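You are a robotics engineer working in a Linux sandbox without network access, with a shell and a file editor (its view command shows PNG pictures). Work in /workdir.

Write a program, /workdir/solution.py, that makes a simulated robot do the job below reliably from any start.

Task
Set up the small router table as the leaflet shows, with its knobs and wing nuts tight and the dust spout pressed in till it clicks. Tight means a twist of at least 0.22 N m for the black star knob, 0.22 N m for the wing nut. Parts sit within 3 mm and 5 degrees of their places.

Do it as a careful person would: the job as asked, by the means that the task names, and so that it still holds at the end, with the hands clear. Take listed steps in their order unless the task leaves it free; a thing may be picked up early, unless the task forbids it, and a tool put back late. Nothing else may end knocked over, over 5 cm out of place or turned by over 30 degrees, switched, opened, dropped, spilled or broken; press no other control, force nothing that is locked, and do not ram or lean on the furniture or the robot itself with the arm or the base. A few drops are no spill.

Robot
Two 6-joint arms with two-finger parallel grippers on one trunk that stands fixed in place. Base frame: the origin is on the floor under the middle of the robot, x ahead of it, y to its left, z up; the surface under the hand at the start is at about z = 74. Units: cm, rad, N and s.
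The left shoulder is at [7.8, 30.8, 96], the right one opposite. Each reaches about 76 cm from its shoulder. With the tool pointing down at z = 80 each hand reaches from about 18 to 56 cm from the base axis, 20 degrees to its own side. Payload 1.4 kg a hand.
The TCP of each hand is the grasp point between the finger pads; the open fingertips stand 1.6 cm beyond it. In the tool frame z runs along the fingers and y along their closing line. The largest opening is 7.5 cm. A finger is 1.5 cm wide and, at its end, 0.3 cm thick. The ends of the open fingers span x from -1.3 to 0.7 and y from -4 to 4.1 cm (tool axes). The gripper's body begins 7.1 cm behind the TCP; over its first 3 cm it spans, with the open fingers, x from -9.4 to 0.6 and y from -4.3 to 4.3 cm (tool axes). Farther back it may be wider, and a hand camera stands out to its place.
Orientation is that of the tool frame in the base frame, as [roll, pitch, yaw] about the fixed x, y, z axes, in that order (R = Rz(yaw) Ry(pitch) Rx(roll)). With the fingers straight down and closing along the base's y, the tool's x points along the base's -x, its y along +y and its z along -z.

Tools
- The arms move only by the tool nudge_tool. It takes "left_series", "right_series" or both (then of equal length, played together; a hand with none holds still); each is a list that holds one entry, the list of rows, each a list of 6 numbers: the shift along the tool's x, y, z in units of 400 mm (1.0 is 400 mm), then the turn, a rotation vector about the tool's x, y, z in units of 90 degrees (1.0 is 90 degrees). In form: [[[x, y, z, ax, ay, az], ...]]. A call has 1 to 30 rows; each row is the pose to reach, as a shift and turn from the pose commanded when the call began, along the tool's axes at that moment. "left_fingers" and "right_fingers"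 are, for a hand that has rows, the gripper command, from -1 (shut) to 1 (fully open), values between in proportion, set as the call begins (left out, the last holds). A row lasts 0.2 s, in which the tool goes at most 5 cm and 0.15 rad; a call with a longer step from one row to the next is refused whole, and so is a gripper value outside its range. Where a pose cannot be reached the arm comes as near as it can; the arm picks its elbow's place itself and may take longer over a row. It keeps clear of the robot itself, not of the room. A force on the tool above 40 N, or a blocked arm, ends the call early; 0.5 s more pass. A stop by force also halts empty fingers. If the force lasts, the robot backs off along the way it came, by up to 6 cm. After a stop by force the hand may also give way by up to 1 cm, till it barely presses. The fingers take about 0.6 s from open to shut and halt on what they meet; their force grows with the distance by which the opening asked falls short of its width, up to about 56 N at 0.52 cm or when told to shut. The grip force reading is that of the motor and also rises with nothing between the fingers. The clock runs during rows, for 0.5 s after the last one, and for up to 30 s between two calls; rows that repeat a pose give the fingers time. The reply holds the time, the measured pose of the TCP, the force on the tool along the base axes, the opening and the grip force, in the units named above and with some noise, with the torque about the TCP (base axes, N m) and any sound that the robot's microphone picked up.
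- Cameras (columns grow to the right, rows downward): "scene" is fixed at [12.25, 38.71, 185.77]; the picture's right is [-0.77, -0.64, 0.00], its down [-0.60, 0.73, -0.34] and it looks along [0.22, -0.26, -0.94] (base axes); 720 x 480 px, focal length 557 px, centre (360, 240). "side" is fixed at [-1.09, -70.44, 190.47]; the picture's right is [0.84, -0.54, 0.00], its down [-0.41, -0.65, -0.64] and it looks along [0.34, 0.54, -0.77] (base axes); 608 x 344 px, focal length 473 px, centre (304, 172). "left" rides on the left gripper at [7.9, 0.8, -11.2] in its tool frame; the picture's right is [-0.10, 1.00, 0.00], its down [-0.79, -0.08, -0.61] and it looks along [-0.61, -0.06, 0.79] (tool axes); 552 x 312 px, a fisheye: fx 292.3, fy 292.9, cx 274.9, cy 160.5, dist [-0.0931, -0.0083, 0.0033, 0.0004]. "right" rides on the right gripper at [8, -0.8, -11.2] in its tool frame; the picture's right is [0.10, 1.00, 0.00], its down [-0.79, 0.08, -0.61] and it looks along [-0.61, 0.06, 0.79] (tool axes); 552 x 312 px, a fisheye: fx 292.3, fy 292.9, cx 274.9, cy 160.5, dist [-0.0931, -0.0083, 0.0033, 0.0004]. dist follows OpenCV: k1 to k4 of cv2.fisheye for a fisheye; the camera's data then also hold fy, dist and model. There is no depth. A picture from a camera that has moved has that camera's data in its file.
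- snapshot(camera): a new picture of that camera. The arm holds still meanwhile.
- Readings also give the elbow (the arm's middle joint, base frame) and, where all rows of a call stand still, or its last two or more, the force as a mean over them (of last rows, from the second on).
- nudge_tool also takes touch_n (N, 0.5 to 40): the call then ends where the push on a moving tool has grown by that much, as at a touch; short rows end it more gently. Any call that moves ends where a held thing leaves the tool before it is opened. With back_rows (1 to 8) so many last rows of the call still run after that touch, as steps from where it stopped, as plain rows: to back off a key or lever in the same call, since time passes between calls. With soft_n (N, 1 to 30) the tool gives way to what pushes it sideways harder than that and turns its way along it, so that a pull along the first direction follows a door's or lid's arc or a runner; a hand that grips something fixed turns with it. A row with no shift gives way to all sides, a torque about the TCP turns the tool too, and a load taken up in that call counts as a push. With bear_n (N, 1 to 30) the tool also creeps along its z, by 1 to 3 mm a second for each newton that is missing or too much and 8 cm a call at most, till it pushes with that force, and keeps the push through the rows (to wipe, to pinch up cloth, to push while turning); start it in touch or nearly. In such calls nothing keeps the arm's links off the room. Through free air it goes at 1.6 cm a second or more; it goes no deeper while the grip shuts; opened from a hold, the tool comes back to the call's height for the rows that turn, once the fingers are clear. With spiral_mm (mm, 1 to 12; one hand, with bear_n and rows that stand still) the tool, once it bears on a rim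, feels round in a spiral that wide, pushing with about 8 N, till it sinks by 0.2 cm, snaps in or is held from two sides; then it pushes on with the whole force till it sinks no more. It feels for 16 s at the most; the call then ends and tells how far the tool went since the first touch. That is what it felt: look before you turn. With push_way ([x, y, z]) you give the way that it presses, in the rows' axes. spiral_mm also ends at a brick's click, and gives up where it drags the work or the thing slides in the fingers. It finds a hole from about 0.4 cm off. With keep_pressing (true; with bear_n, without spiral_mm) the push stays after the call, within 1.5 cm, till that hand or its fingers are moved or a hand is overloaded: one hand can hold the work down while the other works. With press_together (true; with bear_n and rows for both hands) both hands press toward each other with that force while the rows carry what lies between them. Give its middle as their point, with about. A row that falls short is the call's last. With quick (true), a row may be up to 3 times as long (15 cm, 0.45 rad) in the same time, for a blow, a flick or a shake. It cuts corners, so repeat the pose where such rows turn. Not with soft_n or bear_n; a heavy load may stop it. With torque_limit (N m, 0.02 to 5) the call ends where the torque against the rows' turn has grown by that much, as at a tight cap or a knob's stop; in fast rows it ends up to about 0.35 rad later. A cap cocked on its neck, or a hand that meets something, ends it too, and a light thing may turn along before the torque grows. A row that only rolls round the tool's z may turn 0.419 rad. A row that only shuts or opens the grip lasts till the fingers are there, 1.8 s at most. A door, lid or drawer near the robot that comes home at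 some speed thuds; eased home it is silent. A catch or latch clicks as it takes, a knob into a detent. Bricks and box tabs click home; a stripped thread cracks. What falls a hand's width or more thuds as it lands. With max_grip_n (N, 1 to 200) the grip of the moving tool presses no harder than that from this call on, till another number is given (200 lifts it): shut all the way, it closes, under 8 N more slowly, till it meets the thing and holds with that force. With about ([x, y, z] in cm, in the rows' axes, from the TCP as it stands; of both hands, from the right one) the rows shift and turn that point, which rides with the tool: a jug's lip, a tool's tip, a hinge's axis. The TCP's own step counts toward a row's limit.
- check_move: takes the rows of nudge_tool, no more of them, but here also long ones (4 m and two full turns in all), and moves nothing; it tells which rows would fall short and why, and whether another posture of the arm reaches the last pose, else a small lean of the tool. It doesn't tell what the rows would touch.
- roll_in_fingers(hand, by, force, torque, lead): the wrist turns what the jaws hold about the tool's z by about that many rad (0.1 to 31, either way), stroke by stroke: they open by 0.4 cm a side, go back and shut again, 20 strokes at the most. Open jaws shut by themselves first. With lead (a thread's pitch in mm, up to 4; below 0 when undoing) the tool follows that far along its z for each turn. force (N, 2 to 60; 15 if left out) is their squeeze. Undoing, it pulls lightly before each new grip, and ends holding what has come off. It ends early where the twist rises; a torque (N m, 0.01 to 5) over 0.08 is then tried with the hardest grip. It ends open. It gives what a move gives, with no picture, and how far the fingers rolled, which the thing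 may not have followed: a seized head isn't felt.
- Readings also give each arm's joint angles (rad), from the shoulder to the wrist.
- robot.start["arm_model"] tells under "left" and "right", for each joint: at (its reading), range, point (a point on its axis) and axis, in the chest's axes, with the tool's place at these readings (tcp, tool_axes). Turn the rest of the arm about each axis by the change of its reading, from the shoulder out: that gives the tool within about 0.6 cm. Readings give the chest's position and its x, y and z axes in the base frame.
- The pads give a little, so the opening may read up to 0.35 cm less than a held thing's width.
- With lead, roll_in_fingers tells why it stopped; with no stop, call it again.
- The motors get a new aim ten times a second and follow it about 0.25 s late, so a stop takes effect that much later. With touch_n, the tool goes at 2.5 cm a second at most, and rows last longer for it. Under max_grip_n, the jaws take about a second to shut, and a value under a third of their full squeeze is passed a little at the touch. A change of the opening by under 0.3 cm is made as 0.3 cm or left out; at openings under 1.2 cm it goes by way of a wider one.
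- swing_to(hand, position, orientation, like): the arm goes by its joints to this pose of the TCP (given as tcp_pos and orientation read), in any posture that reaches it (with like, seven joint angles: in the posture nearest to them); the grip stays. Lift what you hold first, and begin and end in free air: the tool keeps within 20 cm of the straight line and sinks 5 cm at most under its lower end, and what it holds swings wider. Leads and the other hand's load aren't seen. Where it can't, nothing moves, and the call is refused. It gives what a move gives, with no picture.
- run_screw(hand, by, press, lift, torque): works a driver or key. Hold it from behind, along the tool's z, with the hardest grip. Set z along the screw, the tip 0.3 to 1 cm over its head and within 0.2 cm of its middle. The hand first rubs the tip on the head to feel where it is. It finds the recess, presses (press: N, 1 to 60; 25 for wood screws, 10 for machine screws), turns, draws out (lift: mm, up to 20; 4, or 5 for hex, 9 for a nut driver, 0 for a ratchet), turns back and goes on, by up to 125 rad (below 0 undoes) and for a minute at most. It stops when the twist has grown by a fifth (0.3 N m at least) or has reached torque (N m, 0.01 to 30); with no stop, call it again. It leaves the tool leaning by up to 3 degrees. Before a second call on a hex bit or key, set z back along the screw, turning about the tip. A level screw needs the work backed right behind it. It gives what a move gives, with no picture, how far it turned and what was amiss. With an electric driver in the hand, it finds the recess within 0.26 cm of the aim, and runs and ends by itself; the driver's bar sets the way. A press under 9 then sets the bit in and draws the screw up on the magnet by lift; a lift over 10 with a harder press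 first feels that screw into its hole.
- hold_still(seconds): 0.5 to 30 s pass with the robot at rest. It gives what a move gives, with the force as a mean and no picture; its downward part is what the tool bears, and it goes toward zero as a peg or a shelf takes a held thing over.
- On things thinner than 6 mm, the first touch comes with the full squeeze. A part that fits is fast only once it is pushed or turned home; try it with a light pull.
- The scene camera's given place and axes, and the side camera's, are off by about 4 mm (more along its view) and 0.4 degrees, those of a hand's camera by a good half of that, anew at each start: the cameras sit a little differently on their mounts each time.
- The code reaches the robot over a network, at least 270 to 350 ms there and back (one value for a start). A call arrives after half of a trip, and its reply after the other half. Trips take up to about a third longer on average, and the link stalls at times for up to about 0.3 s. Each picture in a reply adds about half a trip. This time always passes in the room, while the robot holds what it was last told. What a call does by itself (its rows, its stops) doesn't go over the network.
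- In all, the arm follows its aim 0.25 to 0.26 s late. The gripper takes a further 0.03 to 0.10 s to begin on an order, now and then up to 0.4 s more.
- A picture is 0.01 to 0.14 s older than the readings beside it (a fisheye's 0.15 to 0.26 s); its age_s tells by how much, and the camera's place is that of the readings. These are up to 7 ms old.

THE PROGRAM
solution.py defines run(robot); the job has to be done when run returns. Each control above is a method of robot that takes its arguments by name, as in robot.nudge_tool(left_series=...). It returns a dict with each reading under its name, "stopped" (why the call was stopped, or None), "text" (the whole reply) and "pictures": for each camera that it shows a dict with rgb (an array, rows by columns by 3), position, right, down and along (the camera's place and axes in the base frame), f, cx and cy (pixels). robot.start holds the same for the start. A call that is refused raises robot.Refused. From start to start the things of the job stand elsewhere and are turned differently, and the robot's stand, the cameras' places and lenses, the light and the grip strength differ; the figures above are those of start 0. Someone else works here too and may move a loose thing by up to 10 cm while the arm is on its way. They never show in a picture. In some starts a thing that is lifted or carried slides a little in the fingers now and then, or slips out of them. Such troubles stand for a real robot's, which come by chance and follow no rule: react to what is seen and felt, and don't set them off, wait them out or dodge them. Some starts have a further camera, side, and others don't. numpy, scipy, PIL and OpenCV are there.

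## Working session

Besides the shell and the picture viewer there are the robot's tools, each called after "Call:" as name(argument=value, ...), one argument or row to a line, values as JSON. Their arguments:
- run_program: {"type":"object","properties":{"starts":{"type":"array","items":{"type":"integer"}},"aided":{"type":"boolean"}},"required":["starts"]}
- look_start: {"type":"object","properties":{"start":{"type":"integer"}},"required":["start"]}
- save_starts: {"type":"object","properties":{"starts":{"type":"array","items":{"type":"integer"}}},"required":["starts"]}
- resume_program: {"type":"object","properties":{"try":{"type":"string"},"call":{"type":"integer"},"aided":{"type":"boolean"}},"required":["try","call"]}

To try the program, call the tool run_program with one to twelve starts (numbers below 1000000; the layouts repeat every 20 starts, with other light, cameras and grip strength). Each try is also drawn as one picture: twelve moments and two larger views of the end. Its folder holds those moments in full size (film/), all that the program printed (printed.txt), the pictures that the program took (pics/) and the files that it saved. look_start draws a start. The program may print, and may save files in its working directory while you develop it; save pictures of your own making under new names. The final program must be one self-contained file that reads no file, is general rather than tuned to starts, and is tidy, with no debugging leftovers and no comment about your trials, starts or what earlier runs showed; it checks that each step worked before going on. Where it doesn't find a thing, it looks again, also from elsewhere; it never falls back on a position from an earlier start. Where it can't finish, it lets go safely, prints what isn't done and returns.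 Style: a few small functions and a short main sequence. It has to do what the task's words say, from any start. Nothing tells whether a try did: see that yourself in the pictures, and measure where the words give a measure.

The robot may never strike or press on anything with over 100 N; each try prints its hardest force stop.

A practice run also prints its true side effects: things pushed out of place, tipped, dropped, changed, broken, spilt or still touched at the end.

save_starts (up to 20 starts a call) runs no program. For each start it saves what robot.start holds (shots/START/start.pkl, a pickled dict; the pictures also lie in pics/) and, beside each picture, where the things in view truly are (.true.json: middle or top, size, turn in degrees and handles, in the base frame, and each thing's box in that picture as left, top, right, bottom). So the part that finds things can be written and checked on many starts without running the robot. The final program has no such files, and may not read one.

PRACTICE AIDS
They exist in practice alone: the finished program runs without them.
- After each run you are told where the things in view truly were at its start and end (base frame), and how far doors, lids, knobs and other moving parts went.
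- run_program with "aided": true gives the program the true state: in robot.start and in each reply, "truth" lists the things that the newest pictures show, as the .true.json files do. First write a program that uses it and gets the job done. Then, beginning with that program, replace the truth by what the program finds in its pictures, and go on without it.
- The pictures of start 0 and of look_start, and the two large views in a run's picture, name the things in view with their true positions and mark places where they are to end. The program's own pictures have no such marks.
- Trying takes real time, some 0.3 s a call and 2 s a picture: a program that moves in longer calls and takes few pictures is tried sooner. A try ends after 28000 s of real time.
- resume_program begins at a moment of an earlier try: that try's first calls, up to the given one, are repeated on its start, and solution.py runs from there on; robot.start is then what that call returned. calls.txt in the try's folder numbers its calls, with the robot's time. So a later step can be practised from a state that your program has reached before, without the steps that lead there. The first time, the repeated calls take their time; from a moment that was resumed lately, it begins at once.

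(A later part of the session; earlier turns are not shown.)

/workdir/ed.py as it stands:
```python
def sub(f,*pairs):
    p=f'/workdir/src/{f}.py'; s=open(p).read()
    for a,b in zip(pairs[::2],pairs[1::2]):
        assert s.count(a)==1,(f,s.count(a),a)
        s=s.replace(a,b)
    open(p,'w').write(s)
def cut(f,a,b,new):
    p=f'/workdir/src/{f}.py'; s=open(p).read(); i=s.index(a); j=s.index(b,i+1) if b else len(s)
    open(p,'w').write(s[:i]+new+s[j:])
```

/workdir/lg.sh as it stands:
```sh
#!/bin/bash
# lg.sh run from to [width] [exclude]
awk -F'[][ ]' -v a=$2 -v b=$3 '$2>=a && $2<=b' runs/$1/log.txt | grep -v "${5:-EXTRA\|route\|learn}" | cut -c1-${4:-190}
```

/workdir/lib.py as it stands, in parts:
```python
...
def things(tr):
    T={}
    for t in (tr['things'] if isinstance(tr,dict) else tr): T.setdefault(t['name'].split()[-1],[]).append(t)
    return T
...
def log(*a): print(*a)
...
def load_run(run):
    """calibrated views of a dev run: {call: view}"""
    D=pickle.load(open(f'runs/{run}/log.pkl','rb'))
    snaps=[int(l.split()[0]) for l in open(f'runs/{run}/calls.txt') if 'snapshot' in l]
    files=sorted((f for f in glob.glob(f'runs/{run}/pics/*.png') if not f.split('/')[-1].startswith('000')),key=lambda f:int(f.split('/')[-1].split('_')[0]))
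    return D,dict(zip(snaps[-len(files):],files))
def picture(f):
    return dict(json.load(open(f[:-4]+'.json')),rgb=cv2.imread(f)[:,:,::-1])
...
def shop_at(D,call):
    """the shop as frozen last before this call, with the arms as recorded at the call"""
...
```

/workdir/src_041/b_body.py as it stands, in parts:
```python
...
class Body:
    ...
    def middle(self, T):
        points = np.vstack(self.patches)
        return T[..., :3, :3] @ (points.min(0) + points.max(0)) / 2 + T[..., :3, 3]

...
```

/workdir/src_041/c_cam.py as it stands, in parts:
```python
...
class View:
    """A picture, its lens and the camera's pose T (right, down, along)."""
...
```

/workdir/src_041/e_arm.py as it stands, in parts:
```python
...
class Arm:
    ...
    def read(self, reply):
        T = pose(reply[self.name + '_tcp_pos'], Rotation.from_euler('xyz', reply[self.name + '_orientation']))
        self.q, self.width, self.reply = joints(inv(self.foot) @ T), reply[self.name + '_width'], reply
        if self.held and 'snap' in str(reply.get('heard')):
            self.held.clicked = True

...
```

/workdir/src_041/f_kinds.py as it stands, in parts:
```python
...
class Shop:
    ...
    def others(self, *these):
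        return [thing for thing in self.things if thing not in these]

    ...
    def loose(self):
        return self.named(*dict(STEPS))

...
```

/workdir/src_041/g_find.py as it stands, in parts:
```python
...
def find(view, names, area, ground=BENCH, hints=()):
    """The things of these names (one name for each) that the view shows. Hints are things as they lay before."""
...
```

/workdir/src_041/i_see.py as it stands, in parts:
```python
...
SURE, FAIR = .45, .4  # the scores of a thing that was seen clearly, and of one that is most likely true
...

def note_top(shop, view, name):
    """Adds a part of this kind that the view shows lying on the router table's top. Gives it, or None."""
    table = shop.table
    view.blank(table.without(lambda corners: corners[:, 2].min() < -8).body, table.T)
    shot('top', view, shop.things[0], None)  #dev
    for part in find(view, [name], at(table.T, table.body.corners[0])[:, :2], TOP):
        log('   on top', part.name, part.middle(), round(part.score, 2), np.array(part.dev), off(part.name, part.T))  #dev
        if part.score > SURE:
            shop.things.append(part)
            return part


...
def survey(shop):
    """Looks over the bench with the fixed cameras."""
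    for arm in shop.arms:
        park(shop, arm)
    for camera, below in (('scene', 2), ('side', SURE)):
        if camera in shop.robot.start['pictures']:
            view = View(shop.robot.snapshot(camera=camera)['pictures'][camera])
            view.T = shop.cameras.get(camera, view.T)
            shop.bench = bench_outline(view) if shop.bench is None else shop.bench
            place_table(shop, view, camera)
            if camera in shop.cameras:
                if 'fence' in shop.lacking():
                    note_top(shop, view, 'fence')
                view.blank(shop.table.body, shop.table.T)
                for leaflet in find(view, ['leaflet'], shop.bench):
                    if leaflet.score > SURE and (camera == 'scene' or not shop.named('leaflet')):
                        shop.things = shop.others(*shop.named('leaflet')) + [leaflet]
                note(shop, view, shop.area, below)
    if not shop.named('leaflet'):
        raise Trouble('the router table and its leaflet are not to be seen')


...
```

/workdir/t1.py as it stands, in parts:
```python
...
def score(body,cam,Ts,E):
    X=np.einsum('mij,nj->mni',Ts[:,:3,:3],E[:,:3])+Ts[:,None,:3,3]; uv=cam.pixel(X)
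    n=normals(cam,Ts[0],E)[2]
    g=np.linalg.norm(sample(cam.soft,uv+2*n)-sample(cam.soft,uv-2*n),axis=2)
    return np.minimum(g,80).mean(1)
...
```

Call:
run_program(
  starts=[120,121,122,124,125,126,129,133,136,137,138,139],
  aided=false,
)

```text
start 120: the program ran to its end; ended at 2372 s after 900 calls; force stops 0; side effects: none; picture: runs/041_start120/film.png
truly, at the start (base frame, cm): small router table middle [46.2, 12.2, 79.6], turned -87.0 degrees; router fence middle [43.1, 36.5, 76.4], turned 0.0 degrees; orange bit guard middle [55.1, -30.9, 75.3], turned 141.0 degrees; red stop block middle [37.9, -12.8, 75.8], turned -45.0 degrees; wooden riser middle [34.7, 46.6, 74.6], turned -21.0 degrees; yellow featherboard middle [51.5, 57.9, 74.6], turned 5.0 degrees; thick white washer middle [44.7, -14.5, 74.4], turned -84.0 degrees; thick white washer middle [69.5, -16.1, 74.4], turned -118.0 degrees; black dust spout middle [61.8, 51.1, 75.9], turned 178.0 degrees; black star knob middle [37.5, -27.6, 75.3], turned 117.0 degrees; wing nut middle [37.4, -19.2, 74.7], turned 59.0 degrees; black star knob middle [45.5, -31.2, 75.3], turned -180.0 degrees; wing nut middle [30.5, -14.4, 74.7], turned 149.0 degrees
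truly, at the end (base frame, cm): small router table middle [37.6, 17.8, 79.6], turned -92.0 degrees; router fence middle [42.9, 17.6, 84.6], turned -92.0 degrees; orange bit guard middle [37.7, 17.7, 87.6], turned -91.0 degrees; red stop block middle [34.7, 30.4, 82.8], turned -91.0 degrees; wooden riser middle [30.0, 18.0, 82.8], turned -92.0 degrees; yellow featherboard middle [31.2, 17.9, 84.0], turned -91.0 degrees; thick white washer middle [44.4, 6.6, 83.8], turned -109.0 degrees; thick white washer middle [45.0, 28.6, 83.8], turned 79.0 degrees; black dust spout middle [42.8, 17.6, 87.2], turned -2.0 degrees; black star knob middle [44.5, 6.6, 85.5], turned 79.0 degrees; wing nut middle [30.1, 21.5, 85.7], turned 90.0 degrees; black star knob middle [45.1, 28.6, 85.5], turned 80.0 degrees; wing nut middle [29.9, 14.5, 85.7], turned -87.0 degrees; green hose plug middle [30.5, 79.4, 74.7], turned 90.0 degrees

start 121: the program ran to its end; ended at 2295 s after 864 calls; force stops 0; side effects: none; picture: runs/041_start121/film.png
truly, at the start (base frame, cm): small router table middle [40.1, 22.8, 79.6], turned -84.0 degrees; router fence middle [48.1, 49.9, 76.4], turned -4.0 degrees; orange bit guard middle [37.5, -5.2, 75.3], turned 0.0 degrees; red stop block middle [36.1, -15.1, 75.8], turned 18.0 degrees; wooden riser middle [34.2, 70.9, 74.6], turned 80.0 degrees; yellow featherboard middle [44.8, 60.7, 74.6], turned 8.0 degrees; thick white washer middle [56.2, 4.7, 74.4], turned -142.0 degrees; thick white washer middle [27.7, -11.3, 74.4], turned -96.0 degrees; black dust spout middle [58.3, 73.1, 75.9], turned -10.0 degrees; black star knob middle [42.7, -19.2, 75.3], turned -57.0 degrees; wing nut middle [44.9, -5.2, 74.7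], turned 139.0 degrees; black star knob middle [30.9, -23.3, 75.3], turned -96.0 degrees; wing nut middle [64.8, -8.4, 74.7], turned 108.0 degrees; router table leaflet middle [69.3, 22.0, 96.3], turned -90.0 degrees
truly, at the end (base frame, cm): small router table middle [40.1, 22.9, 79.6], turned -85.0 degrees; router fence middle [45.4, 23.4, 84.6], turned -85.0 degrees; orange bit guard middle [40.1, 22.9, 87.6], turned -85.0 degrees; red stop block middle [35.7, 35.0, 82.8], turned 96.0 degrees; wooden riser middle [32.5, 22.1, 82.8], turned -85.0 degrees; yellow featherboard middle [33.7, 22.2, 84.0], turned -85.0 degrees; thick white washer middle [46.2, 34.5, 83.8], turned 160.0 degrees; thick white washer middle [48.3, 12.6, 83.8], turned -16.0 degrees; black dust spout middle [45.3, 23.4, 87.2], turned 64.0 degrees; black star knob middle [46.2, 34.5, 85.5], turned -32.0 degrees; wing nut middle [32.9, 18.7, 85.7], turned 108.0 degrees; black star knob middle [48.3, 12.6, 85.5], turned -32.0 degrees; wing nut middle [32.2, 25.7, 85.7], turned 104.0 degrees

start 122: the program ran to its end; ended at 2432 s after 954 calls; force stops 0; side effects: none; picture: runs/041_start122/film.png
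truly, at the start (base frame, cm): small router table middle [35.3, 16.8, 79.6], turned -92.0 degrees; router fence middle [37.6, 41.8, 76.4], turned 1.0 degrees; orange bit guard middle [53.3, -17.9, 76.1], turned -151.0 degrees; red stop block middle [29.1, -7.9, 75.8], turned -37.0 degrees; wooden riser middle [37.4, 71.4, 74.6], turned -172.0 degrees; yellow featherboard middle [48.4, 62.0, 74.6], turned -158.0 degrees; thick white washer middle [51.4, 10.4, 74.4], turned -52.0 degrees; thick white washer middle [22.3, -4.4, 74.4], turned -9.0 degrees; black dust spout middle [61.8, 56.2, 75.9], turned 148.0 degrees; black star knob middle [37.0, -11.2, 75.3], turned -117.0 degrees; wing nut middle [51.4, -29.5, 74.7], turned -52.0 degrees; black star knob middle [32.0, -19.6, 75.3], turned 45.0 degrees; wing nut middle [25.6, -18.3, 74.7], turned 177.0 degrees
truly, at the end (base frame, cm): small router table middle [36.4, 13.9, 79.6], turned -96.0 degrees; router fence middle [41.7, 13.4, 84.6], turned -96.0 degrees; orange bit guard middle [36.4, 13.9, 87.6], turned -96.0 degrees; red stop block middle [34.5, 26.6, 82.8], turned 84.0 degrees; wooden riser middle [28.8, 14.7, 82.8], turned 84.0 degrees; yellow featherboard middle [30.0, 14.5, 84.0], turned -96.0 degrees; black dust spout middle [41.6, 13.4, 87.2], turned 174.0 degrees; black star knob middle [42.4, 2.2, 85.5], turned -165.0 degrees; wing nut middle [29.2, 18.1, 85.7], turned 93.0 degrees; black star knob middle [44.7, 24.1, 85.5], turned 74.0 degrees; wing nut middle [28.5, 11.2, 85.7], turned -86.0 degrees; green hose plug middle [25.5, 84.4, 74.7], turned 90.0 degrees

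start 124: the program ran to its end; ended at 2475 s after 944 calls; force stops 0; side effects: none; picture: runs/041_start124/film.png
truly, at the start (base frame, cm): small router table middle [51.5, 16.6, 79.6], turned -91.0 degrees; router fence middle [48.6, 41.9, 76.4], turned -5.0 degrees; orange bit guard middle [37.5, -27.2, 75.3], turned -175.0 degrees; red stop block middle [45.1, -14.0, 75.8], turned 114.0 degrees; wooden riser middle [40.9, 63.3, 74.6], turned 109.0 degrees; yellow featherboard middle [50.7, 60.2, 74.6], turned -88.0 degrees; thick white washer middle [57.0, -27.6, 74.4], turned -100.0 degrees; thick white washer middle [36.1, 19.5, 74.4], turned 126.0 degrees; black dust spout middle [65.9, 56.3, 75.9], turned -128.0 degrees; black star knob middle [48.7, -20.9, 75.3], turned -116.0 degrees; wing nut middle [38.6, -12.5, 74.7], turned 2.0 degrees; black star knob middle [41.3, -4.5, 75.3], turned 2.0 degrees; wing nut middle [40.9, -21.7, 74.7], turned 91.0 degrees
truly, at the end (base frame, cm): small router table middle [42.6, 25.1, 79.6], turned -96.0 degrees; router fence middle [47.9, 24.6, 84.6], turned -96.0 degrees; orange bit guard middle [42.6, 25.1, 87.6], turned -95.0 degrees; red stop block middle [40.6, 37.9, 82.8], turned 84.0 degrees; wooden riser middle [35.0, 25.9, 82.8], turned -96.0 degrees; yellow featherboard middle [36.1, 25.7, 84.0], turned -96.0 degrees; black dust spout middle [47.8, 24.6, 87.2], turned 115.0 degrees; black star knob middle [50.8, 35.4, 85.5], turned 15.0 degrees; wing nut middle [34.7, 22.4, 85.7], turned -122.0 degrees; black star knob middle [48.6, 13.5, 85.5], turned -104.0 degrees; wing nut middle [35.3, 29.4, 85.7], turned -93.0 degrees

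start 125: the program ran to its end; ended at 2872 s after 1062 calls; force stops 0; side effects: none; picture: runs/041_start125/film.png
truly, at the start (base frame, cm): small router table middle [46.9, 14.6, 79.6], turned -91.0 degrees; router fence middle [52.7, 44.1, 76.4], turned 16.0 degrees; orange bit guard middle [49.0, -24.0, 75.3], turned 162.0 degrees; red stop block middle [64.0, -16.7, 75.4], turned -139.0 degrees; wooden riser middle [40.0, 66.8, 74.6], turned 121.0 degrees; yellow featherboard middle [50.6, 60.9, 74.6], turned 76.0 degrees; thick white washer middle [36.7, -21.1, 74.4], turned -146.0 degrees; thick white washer middle [43.2, -11.3, 74.4], turned 144.0 degrees; black dust spout middle [66.4, 59.8, 75.9], turned -80.0 degrees; black star knob middle [37.6, -7.9, 75.3], turned 1.0 degrees; wing nut middle [30.4, 8.1, 74.7], turned 87.0 degrees; black star knob middle [61.0, -27.3, 75.3], turned -76.0 degrees; wing nut middle [72.1, -11.5, 74.7], turned -131.0 degrees
truly, at the end (base frame, cm): small router table middle [42.2, 23.2, 79.6], turned -101.0 degrees; router fence middle [47.4, 22.2, 84.6], turned -101.0 degrees; orange bit guard middle [42.2, 23.3, 87.6], turned -101.0 degrees; red stop block middle [41.4, 36.1, 82.8], turned 79.0 degrees; wooden riser middle [34.7, 24.6, 82.8], turned -101.0 degrees; yellow featherboard middle [35.9, 24.4, 84.0], turned -101.0 degrees; thick white washer middle [51.3, 32.6, 83.8], turned 31.0 degrees; thick white washer middle [47.2, 11.1, 83.8], turned 131.0 degrees; black dust spout middle [47.3, 22.2, 87.2], turned 9.0 degrees; black star knob middle [47.2, 11.1, 85.5], turned 129.0 degrees; wing nut middle [34.1, 21.2, 85.7], turned 76.0 degrees; black star knob middle [51.4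, 32.7, 85.5], turned -50.0 degrees; wing nut middle [35.4, 28.1, 85.7], turned 79.0 degrees

start 126: the program ran to its end; ended at 2681 s after 1028 calls; force stops 0; side effects: none; picture: runs/041_start126/film.png
truly, at the start (base frame, cm): small router table middle [50.3, 14.7, 79.6], turned 91.0 degrees; router fence middle [48.2, 40.6, 76.4], turned -174.0 degrees; orange bit guard middle [39.8, -34.1, 75.3], turned 66.0 degrees; red stop block middle [64.4, -18.9, 75.4], turned -38.0 degrees; wooden riser middle [44.6, 52.9, 74.6], turned 171.0 degrees; yellow featherboard middle [65.6, 58.3, 74.6], turned 130.0 degrees; thick white washer middle [34.4, -17.8, 74.4], turned -42.0 degrees; thick white washer middle [52.6, -32.5, 74.4], turned 151.0 degrees; black dust spout middle [72.5, 42.9, 75.9], turned 57.0 degrees; black star knob middle [42.3, -23.1, 75.3], turned 125.0 degrees; wing nut middle [63.6, -7.5, 74.7], turned -82.0 degrees; black star knob middle [44.9, -10.8, 75.3], turned 164.0 degrees; wing nut middle [36.7, -6.5, 74.7], turned 13.0 degrees
truly, at the end (base frame, cm): small router table middle [44.4, 22.4, 79.6], turned 97.0 degrees; router fence middle [39.2, 21.7, 84.6], turned 97.0 degrees; orange bit guard middle [44.4, 22.4, 87.6], turned 97.0 degrees; red stop block middle [49.1, 10.4, 82.8], turned 97.0 degrees; wooden riser middle [52.0, 23.4, 82.8], turned 97.0 degrees; yellow featherboard middle [50.7, 23.2, 84.0], turned 97.0 degrees; black dust spout middle [39.3, 21.7, 87.2], turned -90.0 degrees; black star knob middle [38.6, 10.6, 85.5], turned -30.0 degrees; wing nut middle [52.3, 19.9, 85.7], turned -75.0 degrees; black star knob middle [35.9, 32.4, 85.5], turned -153.0 degrees; wing nut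 middle [51.5, 26.8, 85.7], turned 97.0 degrees

start 129: the program ran to its end; ended at 2260 s after 864 calls; force stops 0; side effects: none; picture: runs/041_start129/film.png
truly, at the start (base frame, cm): small router table middle [45.7, 23.7, 79.6], turned -87.0 degrees; router fence middle [42.8, 46.6, 76.4], turned 0.0 degrees; orange bit guard middle [37.9, -19.2, 75.3], turned -109.0 degrees; red stop block middle [42.3, -11.2, 75.8], turned -16.0 degrees; wooden riser middle [30.4, 67.4, 74.6], turned 104.0 degrees; yellow featherboard middle [42.1, 60.6, 74.6], turned 18.0 degrees; thick white washer middle [48.8, 3.7, 74.4], turned -135.0 degrees; thick white washer middle [30.7, -17.9, 74.4], turned 79.0 degrees; black dust spout middle [62.8, 64.7, 75.9], turned -138.0 degrees; black star knob middle [36.7, -0.9, 75.3], turned -154.0 degrees; wing nut middle [32.9, -8.5, 74.7], turned 175.0 degrees; black star knob middle [51.9, -22.8, 75.3], turned 81.0 degrees; wing nut middle [66.5, -16.8, 74.7], turned 25.0 degrees
truly, at the end (base frame, cm): small router table middle [42.7, 25.9, 79.6], turned -93.0 degrees; router fence middle [48.0, 25.6, 84.6], turned -93.0 degrees; orange bit guard middle [42.7, 25.8, 87.6], turned -92.0 degrees; red stop block middle [40.0, 38.5, 82.8], turned 88.0 degrees; wooden riser middle [35.0, 26.3, 82.8], turned -93.0 degrees; yellow featherboard middle [36.2, 26.2, 84.0], turned -93.0 degrees; thick white washer middle [49.4, 14.6, 83.8], turned -131.0 degrees; thick white washer middle [50.4, 36.6, 83.8], turned -97.0 degrees; black dust spout middle [47.9, 25.6, 87.2], turned -137.0 degrees; black star knob middle [49.4, 14.6, 85.5], turned 140.0 degrees; wing nut middle [34.9, 22.8, 85.7],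 turned 91.0 degrees; black star knob middle [50.4, 36.6, 85.5], turned -41.0 degrees; wing nut middle [35.2, 29.8, 85.7], turned 85.0 degrees

start 133: the program ran to its end; ended at 2639 s after 978 calls; force stops 0; side effects: none; picture: runs/041_start133/film.png
truly, at the start (base frame, cm): small router table middle [55.0, 26.7, 79.6], turned -95.0 degrees; router fence middle [63.8, 60.4, 76.4], turned 90.0 degrees; orange bit guard middle [44.4, -10.7, 75.3], turned -128.0 degrees; red stop block middle [45.1, 1.6, 75.8], turned -111.0 degrees; wooden riser middle [49.4, 71.3, 74.6], turned -6.0 degrees; yellow featherboard middle [47.0, 55.1, 74.6], turned 78.0 degrees; thick white washer middle [48.1, -4.4, 74.4], turned -146.0 degrees; thick white washer middle [47.2, -19.4, 74.4], turned 118.0 degrees; black dust spout middle [38.4, 50.3, 75.9], turned -11.0 degrees; black star knob middle [38.3, 21.9, 75.3], turned 29.0 degrees; wing nut middle [54.4, -16.6, 74.7], turned -95.0 degrees; black star knob middle [53.1, 3.9, 75.3], turned 48.0 degrees; wing nut middle [57.9, -10.2, 74.7], turned -126.0 degrees
truly, at the end (base frame, cm): small router table middle [43.0, 20.8, 79.6], turned -93.0 degrees; router fence middle [48.2, 20.6, 84.6], turned -93.0 degrees; orange bit guard middle [42.9, 20.9, 87.6], turned -93.0 degrees; red stop block middle [40.4, 33.5, 82.8], turned -93.0 degrees; wooden riser middle [35.3, 21.3, 82.8], turned 87.0 degrees; yellow featherboard middle [36.5, 21.2, 84.0], turned -93.0 degrees; thick white washer middle [49.6, 9.5, 83.8], turned -175.0 degrees; thick white washer middle [50.7, 31.5, 83.8], turned -53.0 degrees; black dust spout middle [48.1, 20.6, 87.2], turned 89.0 degrees; black star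 knob middle [49.6, 9.5, 85.5], turned -39.0 degrees; wing nut middle [35.6, 24.7, 85.7], turned 98.0 degrees; black star knob middle [50.7, 31.5, 85.5], turned -38.0 degrees; wing nut middle [35.2, 17.8, 85.7], turned -91.0 degrees

start 136: the program ran to its end; ended at 2610 s after 971 calls; force stops 0; side effects: none; picture: runs/041_start136/film.png
truly, at the start (base frame, cm): small router table middle [45.5, 22.3, 79.6], turned -91.0 degrees; router fence middle [44.5, 47.4, 76.4], turned 0.0 degrees; orange bit guard middle [28.2, 8.6, 75.3], turned -76.0 degrees; red stop block middle [60.9, -4.3, 75.8], turned -17.0 degrees; wooden riser middle [52.2, 67.7, 74.6], turned -102.0 degrees; yellow featherboard middle [34.6, 70.1, 74.6], turned 59.0 degrees; thick white washer middle [37.4, -5.7, 74.4], turned 82.0 degrees; thick white washer middle [28.2, -20.4, 74.4], turned -176.0 degrees; black dust spout middle [55.7, 57.3, 75.9], turned 82.0 degrees; black star knob middle [39.1, 1.2, 75.3], turned -70.0 degrees; wing nut middle [31.5, -3.7, 74.7], turned -86.0 degrees; black star knob middle [49.6, -23.1, 75.3], turned -179.0 degrees; wing nut middle [71.4, -13.0, 74.7], turned 136.0 degrees
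truly, at the end (base frame, cm): small router table middle [42.9, 28.0, 79.6], turned -86.0 degrees; router fence middle [48.2, 28.4, 84.6], turned -86.0 degrees; orange bit guard middle [42.9, 28.0, 87.6], turned -86.0 degrees; red stop block middle [38.7, 40.2, 82.8], turned 94.0 degrees; wooden riser middle [35.2, 27.4, 82.8], turned -86.0 degrees; yellow featherboard middle [36.5, 27.6, 84.0], turned -85.0 degrees; black dust spout middle [48.1, 28.4, 87.2], turned -82.0 degrees; black star knob middle [50.9, 17.6, 85.5], turned -149.0 degrees; wing nut middle [35.6, 23.9, 85.7], turned 105.0 degrees; black star knob middle [49.2, 39.5, 85.5], turned 86.0 degrees; wing nut middle [35.0, 30.9, 85.7], turned 104.0 degrees

start 137: the program ran to its end; ended at 571 s after 166 calls; force stops 0; side effects: none; picture: runs/041_start137/film.png
truly, at the start (base frame, cm): small router table middle [54.5, 14.5, 79.6], turned -89.0 degrees; router fence middle [52.9, 37.8, 76.4], turned -2.0 degrees; orange bit guard middle [54.5, -14.9, 75.3], turned -20.0 degrees; red stop block middle [72.4, -22.7, 75.8], turned -175.0 degrees; wooden riser middle [46.7, 46.8, 74.6], turned 176.0 degrees; yellow featherboard middle [69.2, 54.7, 74.6], turned 151.0 degrees; thick white washer middle [39.7, 10.3, 74.4], turned -80.0 degrees; thick white washer middle [47.9, -14.7, 74.4], turned 116.0 degrees; black dust spout middle [55.1, 58.9, 75.9], turned 66.0 degrees; black star knob middle [40.4, -13.5, 75.3], turned -11.0 degrees; wing nut middle [42.5, -33.3, 74.7], turned 21.0 degrees; black star knob middle [66.9, -32.6, 75.3], turned -107.0 degrees; wing nut middle [51.9, -28.3, 74.7], turned 110.0 degrees
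truly, at the end (base frame, cm): small router table middle [54.5, 14.5, 79.6], turned -89.0 degrees; router fence middle [52.9, 37.8, 76.4], turned -2.0 degrees; orange bit guard middle [54.5, -14.9, 75.3], turned -20.0 degrees; red stop block middle [72.4, -22.7, 75.8], turned -175.0 degrees; wooden riser middle [46.7, 46.8, 74.6], turned 176.0 degrees; yellow featherboard middle [69.2, 54.7, 74.6], turned 151.0 degrees; thick white washer middle [39.7, 10.3, 74.4], turned -80.0 degrees; thick white washer middle [47.9, -14.7, 74.4], turned 116.0 degrees; black dust spout middle [55.1, 58.9, 75.9], turned 66.0 degrees; black star knob middle [40.4, -13.5, 75.3], turned -11.0 degrees; wing nut middle [42.5, -33.3, 74.7], turned 21.0 degrees; black star knob middle [66.9, -32.6, 75.3], turned -107.0 degrees; wing nut middle [51.9, -28.3, 74.7], turned 110.0 degrees; router table leaflet middle [79.3, 12.0, 96.3], turned -90.0 degrees

start 138: the program ran to its end; ended at 2687 s after 1025 calls; force stops 0; side effects: none; picture: runs/041_start138/film.png
truly, at the start (base frame, cm): small router table middle [39.0, 23.4, 79.6], turned -88.0 degrees; router fence middle [38.1, 46.6, 76.4], turned 3.0 degrees; orange bit guard middle [53.5, -5.8, 76.1], turned -158.0 degrees; red stop block middle [61.8, -15.3, 75.8], turned 21.0 degrees; wooden riser middle [35.5, 66.8, 74.6], turned 112.0 degrees; yellow featherboard middle [49.7, 69.8, 74.6], turned -92.0 degrees; thick white washer middle [23.1, 20.7, 74.4], turned 99.0 degrees; thick white washer middle [37.1, -12.8, 74.4], turned -142.0 degrees; black dust spout middle [50.4, 57.8, 75.9], turned 76.0 degrees; black star knob middle [25.2, 1.6, 75.3], turned -88.0 degrees; wing nut middle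 [24.6, -24.2, 74.7], turned -160.0 degrees; black star knob middle [28.6, -6.1, 75.3], turned -175.0 degrees; wing nut middle [37.3, -0.8, 74.7], turned 80.0 degrees; router table leaflet middle [64.3, 22.0, 96.3], turned -90.0 degrees
truly, at the end (base frame, cm): small router table middle [42.2, 32.2, 79.6], turned -91.0 degrees; router fence middle [47.5, 32.1, 84.6], turned -91.0 degrees; orange bit guard middle [42.2, 32.1, 87.6], turned -90.0 degrees; red stop block middle [39.2, 44.7, 82.8], turned -90.0 degrees; wooden riser middle [34.6, 32.3, 82.8], turned 89.0 degrees; yellow featherboard middle [35.8, 32.3, 84.0], turned -91.0 degrees; black dust spout middle [47.4, 32.1, 87.2], turned -149.0 degrees; black star knob middle [49.3, 21.1, 85.5], turned 142.0 degrees; wing nut middle [34.7, 35.8, 85.7], turned 91.0 degrees; black star knob middle [49.6, 43.1, 85.5], turned -99.0 degrees; wing nut middle [34.6, 28.8, 85.7], turned -81.0 degrees; green hose plug middle [25.5, 89.4, 74.7], turned 90.0 degrees

start 139: the program ran to its end; ended at 2607 s after 973 calls; force stops 0; side effects: none; picture: runs/041_start139/film.png
truly, at the start (base frame, cm): small router table middle [49.7, 26.0, 79.6], turned -93.0 degrees; router fence middle [65.2, 56.0, 76.4], turned 177.0 degrees; orange bit guard middle [65.8, -2.4, 75.3], turned -162.0 degrees; red stop block middle [54.8, -21.7, 75.8], turned 53.0 degrees; wooden riser middle [33.0, 33.5, 74.6], turned 104.0 degrees; yellow featherboard middle [40.2, 59.5, 74.6], turned -109.0 degrees; thick white washer middle [73.8, -9.8, 74.4], turned 7.0 degrees; thick white washer middle [32.4, -23.8, 74.4], turned 42.0 degrees; black dust spout middle [50.2, 71.4, 75.9], turned -153.0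 degrees; black star knob middle [40.5, -2.0, 75.3], turned 1.0 degrees; wing nut middle [35.5, 4.2, 74.7], turned 157.0 degrees; black star knob middle [49.3, -11.0, 75.3], turned 176.0 degrees; wing nut middle [66.2, -9.5, 74.7], turned -168.0 degrees
truly, at the end (base frame, cm): small router table middle [42.5, 27.0, 79.6], turned -97.0 degrees; router fence middle [47.8, 26.4, 84.6], turned -97.0 degrees; orange bit guard middle [42.5, 27.0, 87.6], turned -97.0 degrees; red stop block middle [40.8, 39.7, 82.8], turned -96.0 degrees; wooden riser middle [34.9, 27.9, 82.8], turned 83.0 degrees; yellow featherboard middle [36.1, 27.7, 84.0], turned -97.0 degrees; black dust spout middle [47.7, 26.4, 87.2], turned -141.0 degrees; black star knob middle [48.4, 15.2, 85.5], turned -104.0 degrees; wing nut middle [34.6, 24.3, 85.7], turned -94.0 degrees; black star knob middle [50.9, 37.1, 85.5], turned 15.0 degrees; wing nut middle [35.4, 31.3, 85.7], turned -99.0 degrees
```

```bash
cd /workdir; for d in runs/041*; do echo "== $d"; grep -h "TROUBLE\|HALT\|END\|GAVE" $d/log.txt|cut -c1-160; done; ./lg.sh 041_start137 0 200 190 "follow|learn" | head -120
```

```text
== runs/041_start120
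[900 2372] END real 2149 cpu 113
== runs/041_start121
[864 2295] END real 2087 cpu 111
== runs/041_start122
[603 1523] TROUBLE the right hand does not get where it should
[954 2432] END real 2179 cpu 134
== runs/041_start124
[711 1861] TROUBLE the right hand does not get where it should
[944 2475] END real 2195 cpu 131
== runs/041_start125
[217 610] TROUBLE the table is not where it was
[1062 2871] END real 2549 cpu 172
== runs/041_start126
[584 1480] TROUBLE the nut is lost from sight
[1028 2681] END real 2378 cpu 131
== runs/041_start129
[864 2260] END real 2003 cpu 103
== runs/041_start133
[978 2639] END real 2366 cpu 158
== runs/041_start136
[86 247] TROUBLE the left arm was stopped
[112 334] TROUBLE the left arm was stopped
[639 1708] TROUBLE the left arm was stopped
[971 2610] END real 2360 cpu 164
== runs/041_start137
[39 118] TROUBLE the fence is not where it was
[59 187] TROUBLE the fence is not where it was
[78 252] TROUBLE the fence is not where it was
[95 314] TROUBLE the fence is not where it was
[114 379] TROUBLE the fence is not where it was
[131 444] TROUBLE the fence is not where it was
[150 511] TROUBLE the fence is not where it was
[166 570] TROUBLE the fence is not where it was
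[166 570] HALT troubles
[166 570] END real 547 cpu 143
== runs/041_start138
[630 1634] TROUBLE the right arm was stopped
[1025 2686] END real 2405 cpu 143
== runs/041_start139
[552 1479] TROUBLE the left arm was stopped
[973 2607] END real 2346 cpu 145
[2 2] route left [ 10.64  56.96 102.  ] len 42.0 gap [4. 4.] 4.0
[3 7]    follow left 16 miss [-1.2  -0.09  1.65  3.35  5.9  -7.46]
[3 7] route right [ 10.64 -56.94 102.  ] len 37.0 gap [4. 4.] 4.0
[4 12]    follow right 14 miss [ 0.59 -1.13 -0.29 -5.85  2.93  2.71]
[5 12] table seen scene 0.94 [-0.08 -0.03  0.36  0.   -0.   -0.  ]
[5 12]    on top fence [50.42 35.12 84.33] 0.49 [0.67 0.61] None
[5 12]    noted guard [ 54.29 -15.22  75.3 ] 0.86 [0.92 0.92] None
[5 12]    noted washer [ 47.74 -14.97  74.4 ] 0.8 [0.8 1. ] None
[5 12]    noted washer [39.51 10.   74.4 ] 0.79 [0.79 1.  ] None
[5 12]    noted riser [46.45 46.42 74.6 ] 0.75 [0.86 0.81] None
[5 12]    noted rack [ 62.79 -18.54  74.6 ] 0.74 [0.9  0.75] None
[5 12]    noted featherboard [68.98 54.35 74.6 ] 0.73 [0.89 0.74] None
[5 12]    noted block [ 72.18 -23.    76.4 ] 0.7 [0.76 0.9 ] None
[5 12]    noted knob [ 40.24 -13.79  75.17] 0.66 [0.79 0.78] None
[5 12]    noted knob [ 66.85 -32.96  75.17] 0.66 [0.75 0.83] None
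[5 12]    noted spout [54.83 58.53 75.92] 0.65 [0.73 0.85] None
[5 12]    noted nut [ 51.79 -28.56  74.62] 0.57 [0.6  0.92] None
[5 12]    noted nut [ 42.27 -33.66  74.62] 0.54 [0.6  0.84] None
[6 12] table seen side 0.93 [ 0.08  0.33  0.12  0.    0.   -0.  ]
[6 12] route left [49.78 15.47 91.85] len 86.0 gap [4. 4.] 4.0
[8 33]    follow left 30 miss [  1.68  -2.12   0.49 -14.74  -1.8    1.54]
[9 33] table left share 0.84 sd [0.45 0.34 0.65 3.75 4.47 3.1 ]
[9 33] learn left 2.1 [ -1.28   5.67  -1.29 -17.74   9.01  81.47]
[9 33] route left [48.65 15.48 91.58] len 31.0 gap [4. 4.] 4.0
[10 38]    follow left 12 miss [-0.03 -0.1   0.45 -2.74  0.21  5.65]
[11 38] table left share 0.88 sd [0.24 0.43 0.6  4.09 4.91 3.07]
[11 38] learn left 0.2 [-0.05  1.74  0.01  0.95  1.04  0.58]
[11 38] route left [45.56 16.57 90.25] len 37.0 gap [4.   3.31] 3.1
[12 42]    follow left 14 miss [-0.55  0.3  -0.59 -0.54  5.96  2.05]
[13 42] table left share 0.85 sd [0.37 0.59 0.64 3.8  4.26 2.9 ]
[13 42] learn left 0.1 [ 0.57  0.12 -0.48 -0.44  1.98 -0.5 ]
[13 42] route left [46.53 16.94 90.78] len 30.0 gap [3.41 3.98] 3.3
[14 47]    follow left 12 miss [ 0.38 -0.7   0.23  0.4  -2.84 -2.69]
[15 47] table left share 0.85 sd [0.61 0.36 0.46 2.86 3.16 3.47]
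[15 47] learn left 1.6 [ 2.15  0.68  0.21 -3.07 -1.52  2.65]
[15 47] route left [48.23 17.64 91.41] len 31.0 gap [3.95 3.18] 3.2
[16 52]    follow left 12 miss [ 1.5  -0.23  1.41 -1.51 -8.78 -0.38]
[17 52] table left share 0.9 sd [0.48 0.29 0.67 3.57 4.77 2.95]
[17 52] learn left 2.1 [ 2.06  0.08  1.09  0.43 -7.59  4.48]
[17 52] route left [49.96 17.14 91.76] len 21.0 gap [3.33 4.  ] 3.4
[18 56]    follow left 8 miss [ 0.2   0.27 -0.64 -4.66 -4.34  2.99]
[19 56] table left share 0.82 sd [0.37 0.32 0.69 3.89 5.34 3.03]
[19 56] learn left 1.9 [-1.23 -1.44 -0.73  1.81  0.05  2.43]
[19 56] route left [ 10.64  56.96 102.  ] len 82.0 gap [4. 4.] 3.5
[21 65]    follow left 29 miss [ 0.84  0.01  0.19  7.04 -4.01 -2.77]
[21 65] route right [42.6   3.19 94.7 ] len 102.0 gap [4. 4.] 4.0
[23 75]    follow right 36 miss [  1.5    0.42   0.65   8.76   0.14 -10.18]
[24 75] table right share 0.89 sd [0.68 0.62 0.78 5.39 4.75 4.19]
[24 75] learn right 3.1 [ -8.04   9.21  -1.52 -35.   -35.6   87.39]
[24 75] route right [47.96  7.9  90.31] len 31.0 gap [4. 4.] 4.0
[25 80]    follow right 12 miss [-0.15  0.78  0.72 -1.28 -4.25 -1.06]
[26 80] table right share 0.88 sd [0.53 0.26 0.51 3.48 3.4  3.05]
[26 80] learn right 0.7 [-1.24  3.53  0.56  3.3   0.21  0.7 ]
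[26 80] route right [48.08  8.14 90.44] len 1.0 gap [4. 4.] 4.0
[27 82]    follow right 2 miss [-0.93 -1.09 -0.43 -4.16 -1.41 -1.03]
[28 82] table right share 0.86 sd [0.53 0.27 0.51 3.46 3.38 3.11]
[28 82] learn right 0.4 [ 0.03  0.79  0.45  1.94 -1.21  1.05]
[28 82] route right [47.14  8.1  90.08] len 32.0 gap [4.   3.06] 3.1
[29 88]    follow right 12 miss [ 1.29 -0.44  2.77  6.75 -4.25 -1.54]
[30 88] table right share 0.87 sd [0.49 0.5  0.37 3.11 3.23 3.84]
[30 88] learn right 0.4 [ 0.86 -0.65 -0.22 -0.79 -2.75  2.01]
[30 88] route right [49.56  7.37 89.15] len 36.0 gap [3.34 3.02] 3.3
[31 93]    follow right 13 miss [ 0.89 -1.24 -0.02 -0.31  3.96 -1.01]
[32 93] table right share 0.86 sd [0.24 0.51 0.42 3.99 4.11 2.38]
[32 93] learn right 1.9 [ 1.62  1.45  1.75  1.37 -1.56  1.59]
[32 93] route right [49.59  7.46 89.19] len 4.0 gap [2.99 3.02] 3.1
[33 96]    follow right 3 miss [ 0.85 -1.79 -0.92 -0.92  1.81 -0.76]
[34 96] table right share 0.86 sd [0.25 0.5  0.42 3.82 4.09 2.4 ]
[34 96] learn right 0.4 [ 0.62  0.11  0.7  -0.37 -0.65  1.19]
[34 96] STATE 0
[34 96] plan fence [50.42 35.12] 7 cost 3.3 left first 0.1 to goal 1.7 lean 27.0 31.0
[34 96] plan fence [50.42 35.12] 7 cost 3.3 left first 0.1 to goal 1.7 lean 27.0 31.0
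[34 96] route right [ 10.64 -56.94 102.  ] len 112.0 gap [2.92 4.  ] 3.4
[36 109]    follow right 39 miss [1.03 1.08 0.41 2.98 2.22 7.01]
[36 109] route left [51.26 32.63 88.76] len 96.0 gap [4.   0.26] 1.2
[38 118]    follow left 34 miss [-0.23  0.58 -0.58 -0.96 -3.53 -0.6 ]
[39 118] part fence share 0.1 moved [ 0.81 -1.39  0.1   0.05 -0.19  1.28] truth None
[39 118] TROUBLE the fence is not where it was
[42 124]    follow left 7 miss [ 16.62  -0.33  -0.76  -2.16 -61.46  -2.22]
[43 124] route left [ 10.64  56.96 102.  ] len 91.0 gap [3.43 4.  ] 3.5
[45 133]    follow left 32 miss [1.07 1.87 0.29 0.26 3.77 1.6 ]
[46 133] table seen scene 0.94 [-0.04 -0.01  0.12 -0.   -0.    0.  ]
[46 133]    noted guard [ 54.29 -15.22  75.3 ] 0.87 [0.92 0.93] None
[46 133]    noted washer [ 47.74 -14.97  74.4 ] 0.81 [0.81 1.  ] None
[46 133]    noted washer [39.51 10.   74.4 ] 0.81 [0.81 1.  ] None
[46 133]    noted riser [46.46 46.42 74.6 ] 0.75 [0.86 0.82] None
[46 133]    noted rack [ 62.79 -18.54  74.6 ] 0.75 [0.9  0.76] None
[46 133]    noted featherboard [68.98 54.35 74.6 ] 0.72 [0.89 0.73] None
[46 133]    noted block [ 72.2  -23.01  76.39] 0.7 [0.76 0.89] None
[46 133]    noted knob [ 66.84 -32.95  75.17] 0.66 [0.76 0.82] None
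[46 133]    noted spout [54.85 58.54 75.91] 0.65 [0.74 0.83] None
[46 133]    noted knob [ 40.24 -13.79  75.17] 0.64 [0.77 0.77] None
[46 133]    noted nut [ 51.79 -28.56  74.62] 0.6 [0.64 0.93] None
[46 133]    noted nut [ 42.27 -33.66  74.62] 0.56 [0.62 0.85] None
[47 133] table seen side 0.93 [ 0.   -0.03  0.02  0.    0.    0.  ]
[47 133] plan fence [50.42 35.12] 8 cost 5.0 left first 1.9 to goal 1.7 lean 27.0 31.0
[47 133] route left [49.97 26.29 92.21] len 77.0 gap [4. 4.] 4.0
[49 151]    follow left 27 miss [ -0.32  -1.17   0.23 -12.86   3.85   5.93]
[50 151] table left share 0.94 sd [0.32 0.43 0.62 4.94 5.73 3.13]
[50 151] learn left 0.2 [ 0.05  0.39 -0.62  0.93  0.53 -0.91]
[50 151] route left [51.05 10.96 92.27] len 21.0 gap [4. 4.] 4.0
[51 156]    follow left 9 miss [-1.34 -0.48  1.55 -4.55  0.73  2.27]
[52 156] table left share 0.93 sd [0.24 0.32 0.67 4.34 4.89 3.2 ]
[52 156] learn left 0.4 [-0.86 -0.74 -0.05  0.18  1.71  0.12]
[52 156] route left [ 10.64  56.96 102.  ] len 96.0 gap [4. 4.] 4.0
[54 168]    follow left 34 miss [ 0.52 -1.04  0.32 -3.17  1.29 -3.07]
[55 168] table seen scene 0.94 [ 0.02  0.02  0.12 -0.   -0.    0.  ]
[55 168]    on top fence [50.42 35.12 84.34] 0.48 [0.67 0.61] None
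[55 168]    noted guard [ 54.29 -15.22  75.3 ] 0.86 [0.92 0.91] None
[55 168]    noted washer [ 47.74 -14.97  74.4 ] 0.82 [0.82 1.  ] None
[55 168]    noted washer [39.51 10.   74.4 ] 0.79 [0.79 1.  ] None
[55 168]    noted riser [46.46 46.42 74.6 ] 0.75 [0.86 0.81] None
[55 168]    noted rack [ 62.79 -18.54  74.6 ] 0.75 [0.9  0.75] None
[55 168]    noted featherboard [68.99 54.35 74.6 ] 0.73 [0.89 0.74] None
[55 168]    noted block [ 72.18 -23.01  76.39] 0.7 [0.75 0.9 ] None
[55 168]    noted knob [ 66.83 -32.96  75.17] 0.66 [0.76 0.82] None
[55 168]    noted spout [54.82 58.53 75.92] 0.66 [0.73 0.85] None
[55 168]    noted knob [ 40.3  -13.77  75.17] 0.65 [0.78 0.75] None
[55 168]    noted nut [ 51.79 -28.56  74.62] 0.6 [0.63 0.93] None
[55 168]    noted nut [ 42.27 -33.66  74.62] 0.55 [0.62 0.85] None
```

```bash
cd /workdir && cat > /tmp/e.py <<'EOF'
from ed import *
sub('i_see', '''def note_top(shop, view, name):
    """Adds a part of this kind that the view shows lying on the router table's top. Gives it, or None."""''',
'''def note_top(shop, view, name, rivals=()):
    """Adds a part of this kind that the view shows on the router table's top, more clearly than its rivals. Gives it, or None."""''',
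"""        if part.score > SURE:
            shop.things.append(part)
            return part
""", """        if part.score > max([SURE] + [rival.score for rival in rivals]):
            shop.things.append(part)
            return part
""", "note_top(shop, view, 'fence')", "note_top(shop, view, 'fence', find(view, ['fence'], shop.area))")
EOF
PYTHONPATH=. python3 /tmp/e.py; grep -n "on top" runs/04[01]*/log.txt | grep fence | cut -c1-150 | head -30; cat > /tmp/ft.py <<'EOF'
exec(open('lib.py').read())
shot=off=lambda *a:None
for run,calls in (('041_start137',(5,6,55)),('040_start99',None)):
    D,files=load_run(run)
    if calls is None: calls=[int(l[1:].split()[0]) for l in open(f'runs/{run}/log.txt') if 'on top fence' in l]
    for call in calls:
        cam=files[call].split('_')[-1][:-4]
        if cam not in('scene','side'): continue
        shop=shop_at(D,call); shop.things=shop.others(*shop.loose())
        view=View(picture(files[call])); view.T=shop.cameras[cam]
        riv=find(view,['fence'],shop.bench); print(run,call,cam,'bench',[(r.score.round(2),r.middle()) for r in riv])
        print(note_top(shop,view,'fence',riv))
EOF
python3 /tmp/ft.py
```

```text
runs/040_start99/log.txt:116:[69 198]    on top fence [52.3  29.91 85.03] 0.76 [0.83 0.89] [ 2.    3.14 -9.67] tilt 19.2/19 yaw -98.1/-98.0
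runs/041_start137/log.txt:6:[5 12]    on top fence [50.42 35.12 84.33] 0.49 [0.67 0.61] None
runs/041_start137/log.txt:108:[55 168]    on top fence [50.42 35.12 84.34] 0.48 [0.67 0.61] None
runs/041_start137/log.txt:156:[75 237]    on top fence [50.42 35.12 84.33] 0.49 [0.67 0.61] None
runs/041_start137/log.txt:203:[91 295]    on top fence [50.43 35.12 84.33] 0.48 [0.67 0.61] None
runs/041_start137/log.txt:251:[111 364]    on top fence [50.43 35.12 84.33] 0.48 [0.67 0.61] None
runs/041_start137/log.txt:298:[127 425]    on top fence [50.42 35.12 84.33] 0.49 [0.67 0.61] None
runs/041_start137/log.txt:346:[147 494]    on top fence [50.41 35.12 84.34] 0.49 [0.67 0.61] None
runs/041_start137/log.txt:393:[163 554]    on top fence [50.44 35.12 84.33] 0.48 [0.67 0.59] None
041_start137 5 scene bench [(np.float32(0.7), array([52.73, 37.5 , 76.39]))]
   on top fence [50.42 35.12 84.33] 0.49 [0.67 0.61] None
None
041_start137 6 side bench [(np.float32(0.29), array([64.72, 86.1 , 76.38]))]
None
041_start137 55 scene bench [(np.float32(0.7), array([52.73, 37.5 , 76.39]))]
   on top fence [50.42 35.12 84.34] 0.48 [0.67 0.61] None
None
040_start99 69 scene bench [(np.float32(0.41), array([53.33, 29.94, 76.4 ]))]
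   on top fence [52.3  29.92 84.99] 0.76 [0.82 0.89] None
<__main__.Thing object at 0x7fb15ca439d0>
```

```bash
cd /workdir && ./lg.sh 041_start136 76 112 230 "learn|noted" | tail -62; echo; ./lg.sh 041_start136 632 640 230 "learn|noted" | tail -14
```

```text
[77 236]    follow left 40 miss [ 0.28 -0.71  1.51 -4.12 -0.94  1.95]
[78 236] part washer share 0.93 moved [ 1.67  0.87  0.18 -0.2  -0.13  0.1 ] truth None
[78 236] learn left 0.1 [  0.     0.     1.04 -13.63   3.55   0.  ]
[79 238]    follow left 3 miss [ 0.64  0.76  0.28  3.28  2.36 -0.68]
[80 238] part washer share 0.91 moved [ 0.03  0.9  -0.09 -0.17 -0.14 -0.27] truth None
[80 238] learn left 0.0 [ 0.    0.    0.6  -2.93 -2.37  0.  ]
[81 240]    follow left 5 miss [ 0.31  0.83  0.36 -0.23  1.73  0.57]
[82 242] grip washer 2.21 F [-2.6, 4.9, 0.7] M [0.04, 0.04, 0.04] w 2.21 lag [ -7.  30. -21. -25.  -2.  13.]
[83 244]    follow left 4 miss [ 2.67 -0.26  0.98 -0.32 -1.38  2.02]
[84 244] held washer share 0.68 moved [-0.83 -0.07 -0.32  0.02 -0.01 -0.01] truth None w 2.18
[84 244] STATE held
[84 244] route left [50.56 17.64 87.88] len 54.0 gap [3.08 1.23] 2.4
[85 246] EXTRA {'stopped': 'stopped in row 5 (left hand): the held thing left the tool; the commanded pose is now the measured one', 'stopped in row 5 (left hand)': 'the held thing left the tool; the commanded pose is now the meas
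[85 246] STOP {'stopped': 'stopped in row 5 (left hand): the held thing left the tool; the commanded pose is now the measured one', 'stopped in row 5 (left hand)': 'the held thing left the tool; the commanded pose is now the measu
[86 247] TROUBLE the left arm was stopped
[89 251] route left [ 10.65  56.94 101.97] len 111.0 gap [4. 4.] 4.0
[91 262]    follow left 39 miss [ 0.65  0.63  0.59  6.15  2.52 -0.73]
[92 262] table seen scene 0.92 [ 0.13 -0.09 -0.16  0.    0.    0.  ]
[92 262]    noted featherboard [33.68 69.86 74.61] 0.85 [0.91 0.89] None
[92 262]    noted guard [27.47  8.64 75.31] 0.83 [0.89 0.89] None
[92 262]    noted block [59.93 -4.12 76.4 ] 0.8 [0.81 0.98] None
[92 262]    noted washer [32.13 -9.98 74.4 ] 0.75 [0.81 0.89] None
[92 262]    noted rack [52.13 -8.17 74.59] 0.75 [0.91 0.74] None
[92 262]    noted washer [ 27.48 -20.32  74.4 ] 0.74 [0.83 0.84] None
[92 262]    noted riser [51.25 67.44 74.59] 0.72 [0.88 0.74] None
[92 262]    noted nut [30.71 -3.7  74.62] 0.67 [0.74 0.87] None
[92 262]    noted knob [38.32  1.23 75.17] 0.59 [0.7  0.79] None
[92 262]    noted nut [ 70.49 -12.72  74.62] 0.58 [0.74 0.69] None
[92 262]    noted spout [54.73 57.15 75.92] 0.55 [0.75 0.62] None
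[92 262]    noted knob [ 48.83 -22.9   75.17] 0.54 [0.7  0.68] None
[93 262] table seen side 0.88 [ 0.08 -0.1   0.08 -0.    0.    0.  ]
[93 262] route left [52.93 18.31 88.29] len 86.0 gap [4.   2.92] 2.9
[95 280]    follow left 30 miss [ 1.13 -1.97 -0.9  -7.79 -7.65 -0.13]
[96 280] table left share 0.72 sd [0.35 0.38 0.71 4.42 4.01 3.22]
[96 280] learn left 2.6 [ 1.41 -1.39 -0.39 -0.35  7.93 -0.41]
[96 280] left on washer 0.11 [ 0.05 -0.35 15.87  0.06 -0.04 -0.01] 
[96 280] examine washer [32.13 -9.98 74.4 ]
[96 280] route left [ 10.65  56.94 101.97] len 87.0 gap [2.8 4. ] 3.0
[98 291]    follow left 31 miss [ 0.55  0.43  1.5  10.07  1.56 -3.29]
[98 291] route right [ 36.16 -10.18  79.46] len 95.0 gap [4.   2.94] 3.2
[100 300]    follow right 33 miss [ 2.55  1.07 -1.16  3.65 -9.68 -2.25]
[101 300]    noted washer [ 31.81 -10.06  74.47] 0.79 [0.92 0.79] None
[101 300]    noted nut [30.43 -3.62 74.62] 0.7 [0.82 0.79] None
[101 300] plan washer [ 31.81 -10.06] 16 cost 3.4 left first 0.0 to goal 1.9 lean 15.0 15.0
[101 300] route right [ 10.65 -56.96 101.97] len 95.0 gap [2.91 4.  ] 3.3
[103 311]    follow right 33 miss [ 0.16  0.74  1.2   0.02 -3.55 -1.12]
[103 311] route left [33.74 -9.68 79.94] len 124.0 gap [4.   3.11] 3.6
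[105 325]    follow left 43 miss [ 0.23 -0.86  1.25 -1.65 -5.21  2.73]
[106 325] part washer share 0.88 moved [ 2.04  1.35 -0.19  0.02  0.22 -0.22] truth None
[106 325] learn left 0.0 [ 0.    0.    0.51 -3.67  2.28 -0.  ]
[107 327]    follow left 3 miss [ 0.36 -0.09 -0.18 -3.95 -3.26 -0.29]
[108 327] part washer share 0.87 moved [ 0.52 -0.5   0.16 -0.12  0.19  0.02] truth None
[108 327] learn left 0.0 [ 0.    0.    0.57 -2.17  3.26  0.  ]
[109 330]    follow left 5 miss [ 0.29 -0.32  0.56  0.81  0.73 -0.77]
[110 331] grip washer 2.26 F [2.7, -1.1, 6.3] M [0.03, 0.0, -0.06] w 2.26 lag [ -6.  28.  16. -26.  18. -14.]
[111 333] EXTRA {'stopped': 'stopped in row 6 (left hand): the held thing left the tool; the commanded pose is now the measured one', 'stopped in row 6 (left hand)': 'the held thing left the tool; the commanded pose is now the mea
[111 333] STOP {'stopped': 'stopped in row 6 (left hand): the held thing left the tool; the commanded pose is now the measured one', 'stopped in row 6 (left hand)': 'the held thing left the tool; the commanded pose is now the meas
[112 334] TROUBLE the left arm was stopped

[632 1699]    follow left 39 miss [ 1.12 -0.64  0.68 -6.29  1.49  0.97]
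[633 1699] part nut share 0.4 moved [ 0.19  0.38 -0.09 -0.03 -0.02  0.41] truth None
[633 1699] learn left 0.0 [ 0.    0.   -0.01 -6.92 -2.93 -0.  ]
[634 1701]    follow left 3 miss [ 1.82 -0.45  1.18 -9.17 -4.97 -2.54]
[635 1701] part nut share 0.34 moved [ 0.27  0.65 -0.11 -0.06 -0.05  0.08] truth None
[635 1701] learn left 0.0 [ 0.    0.   -0.12 -1.12 -0.83  0.  ]
[636 1704]    follow left 5 miss [ 1.91 -0.72  0.02 -2.29 -3.56  0.29]
[637 1705] grip nut 3.48 F [-2.4, 2.5, 0.9] M [0.04, 0.07, -0.05] w 3.48 lag [ -7.  24. -15. -21. -16. -17.]
[638 1707] EXTRA {'stopped': 'stopped in row 5 (left hand): the held thing left the tool; the commanded pose is now the measured one', 'stopped in row 5 (left hand)': 'the held thing left the tool; the commanded pose is now the me
[638 1707] STOP {'stopped': 'stopped in row 5 (left hand): the held thing left the tool; the commanded pose is now the measured one', 'stopped in row 5 (left hand)': 'the held thing left the tool; the commanded pose is now the mea
[639 1708] TROUBLE the left arm was stopped
```

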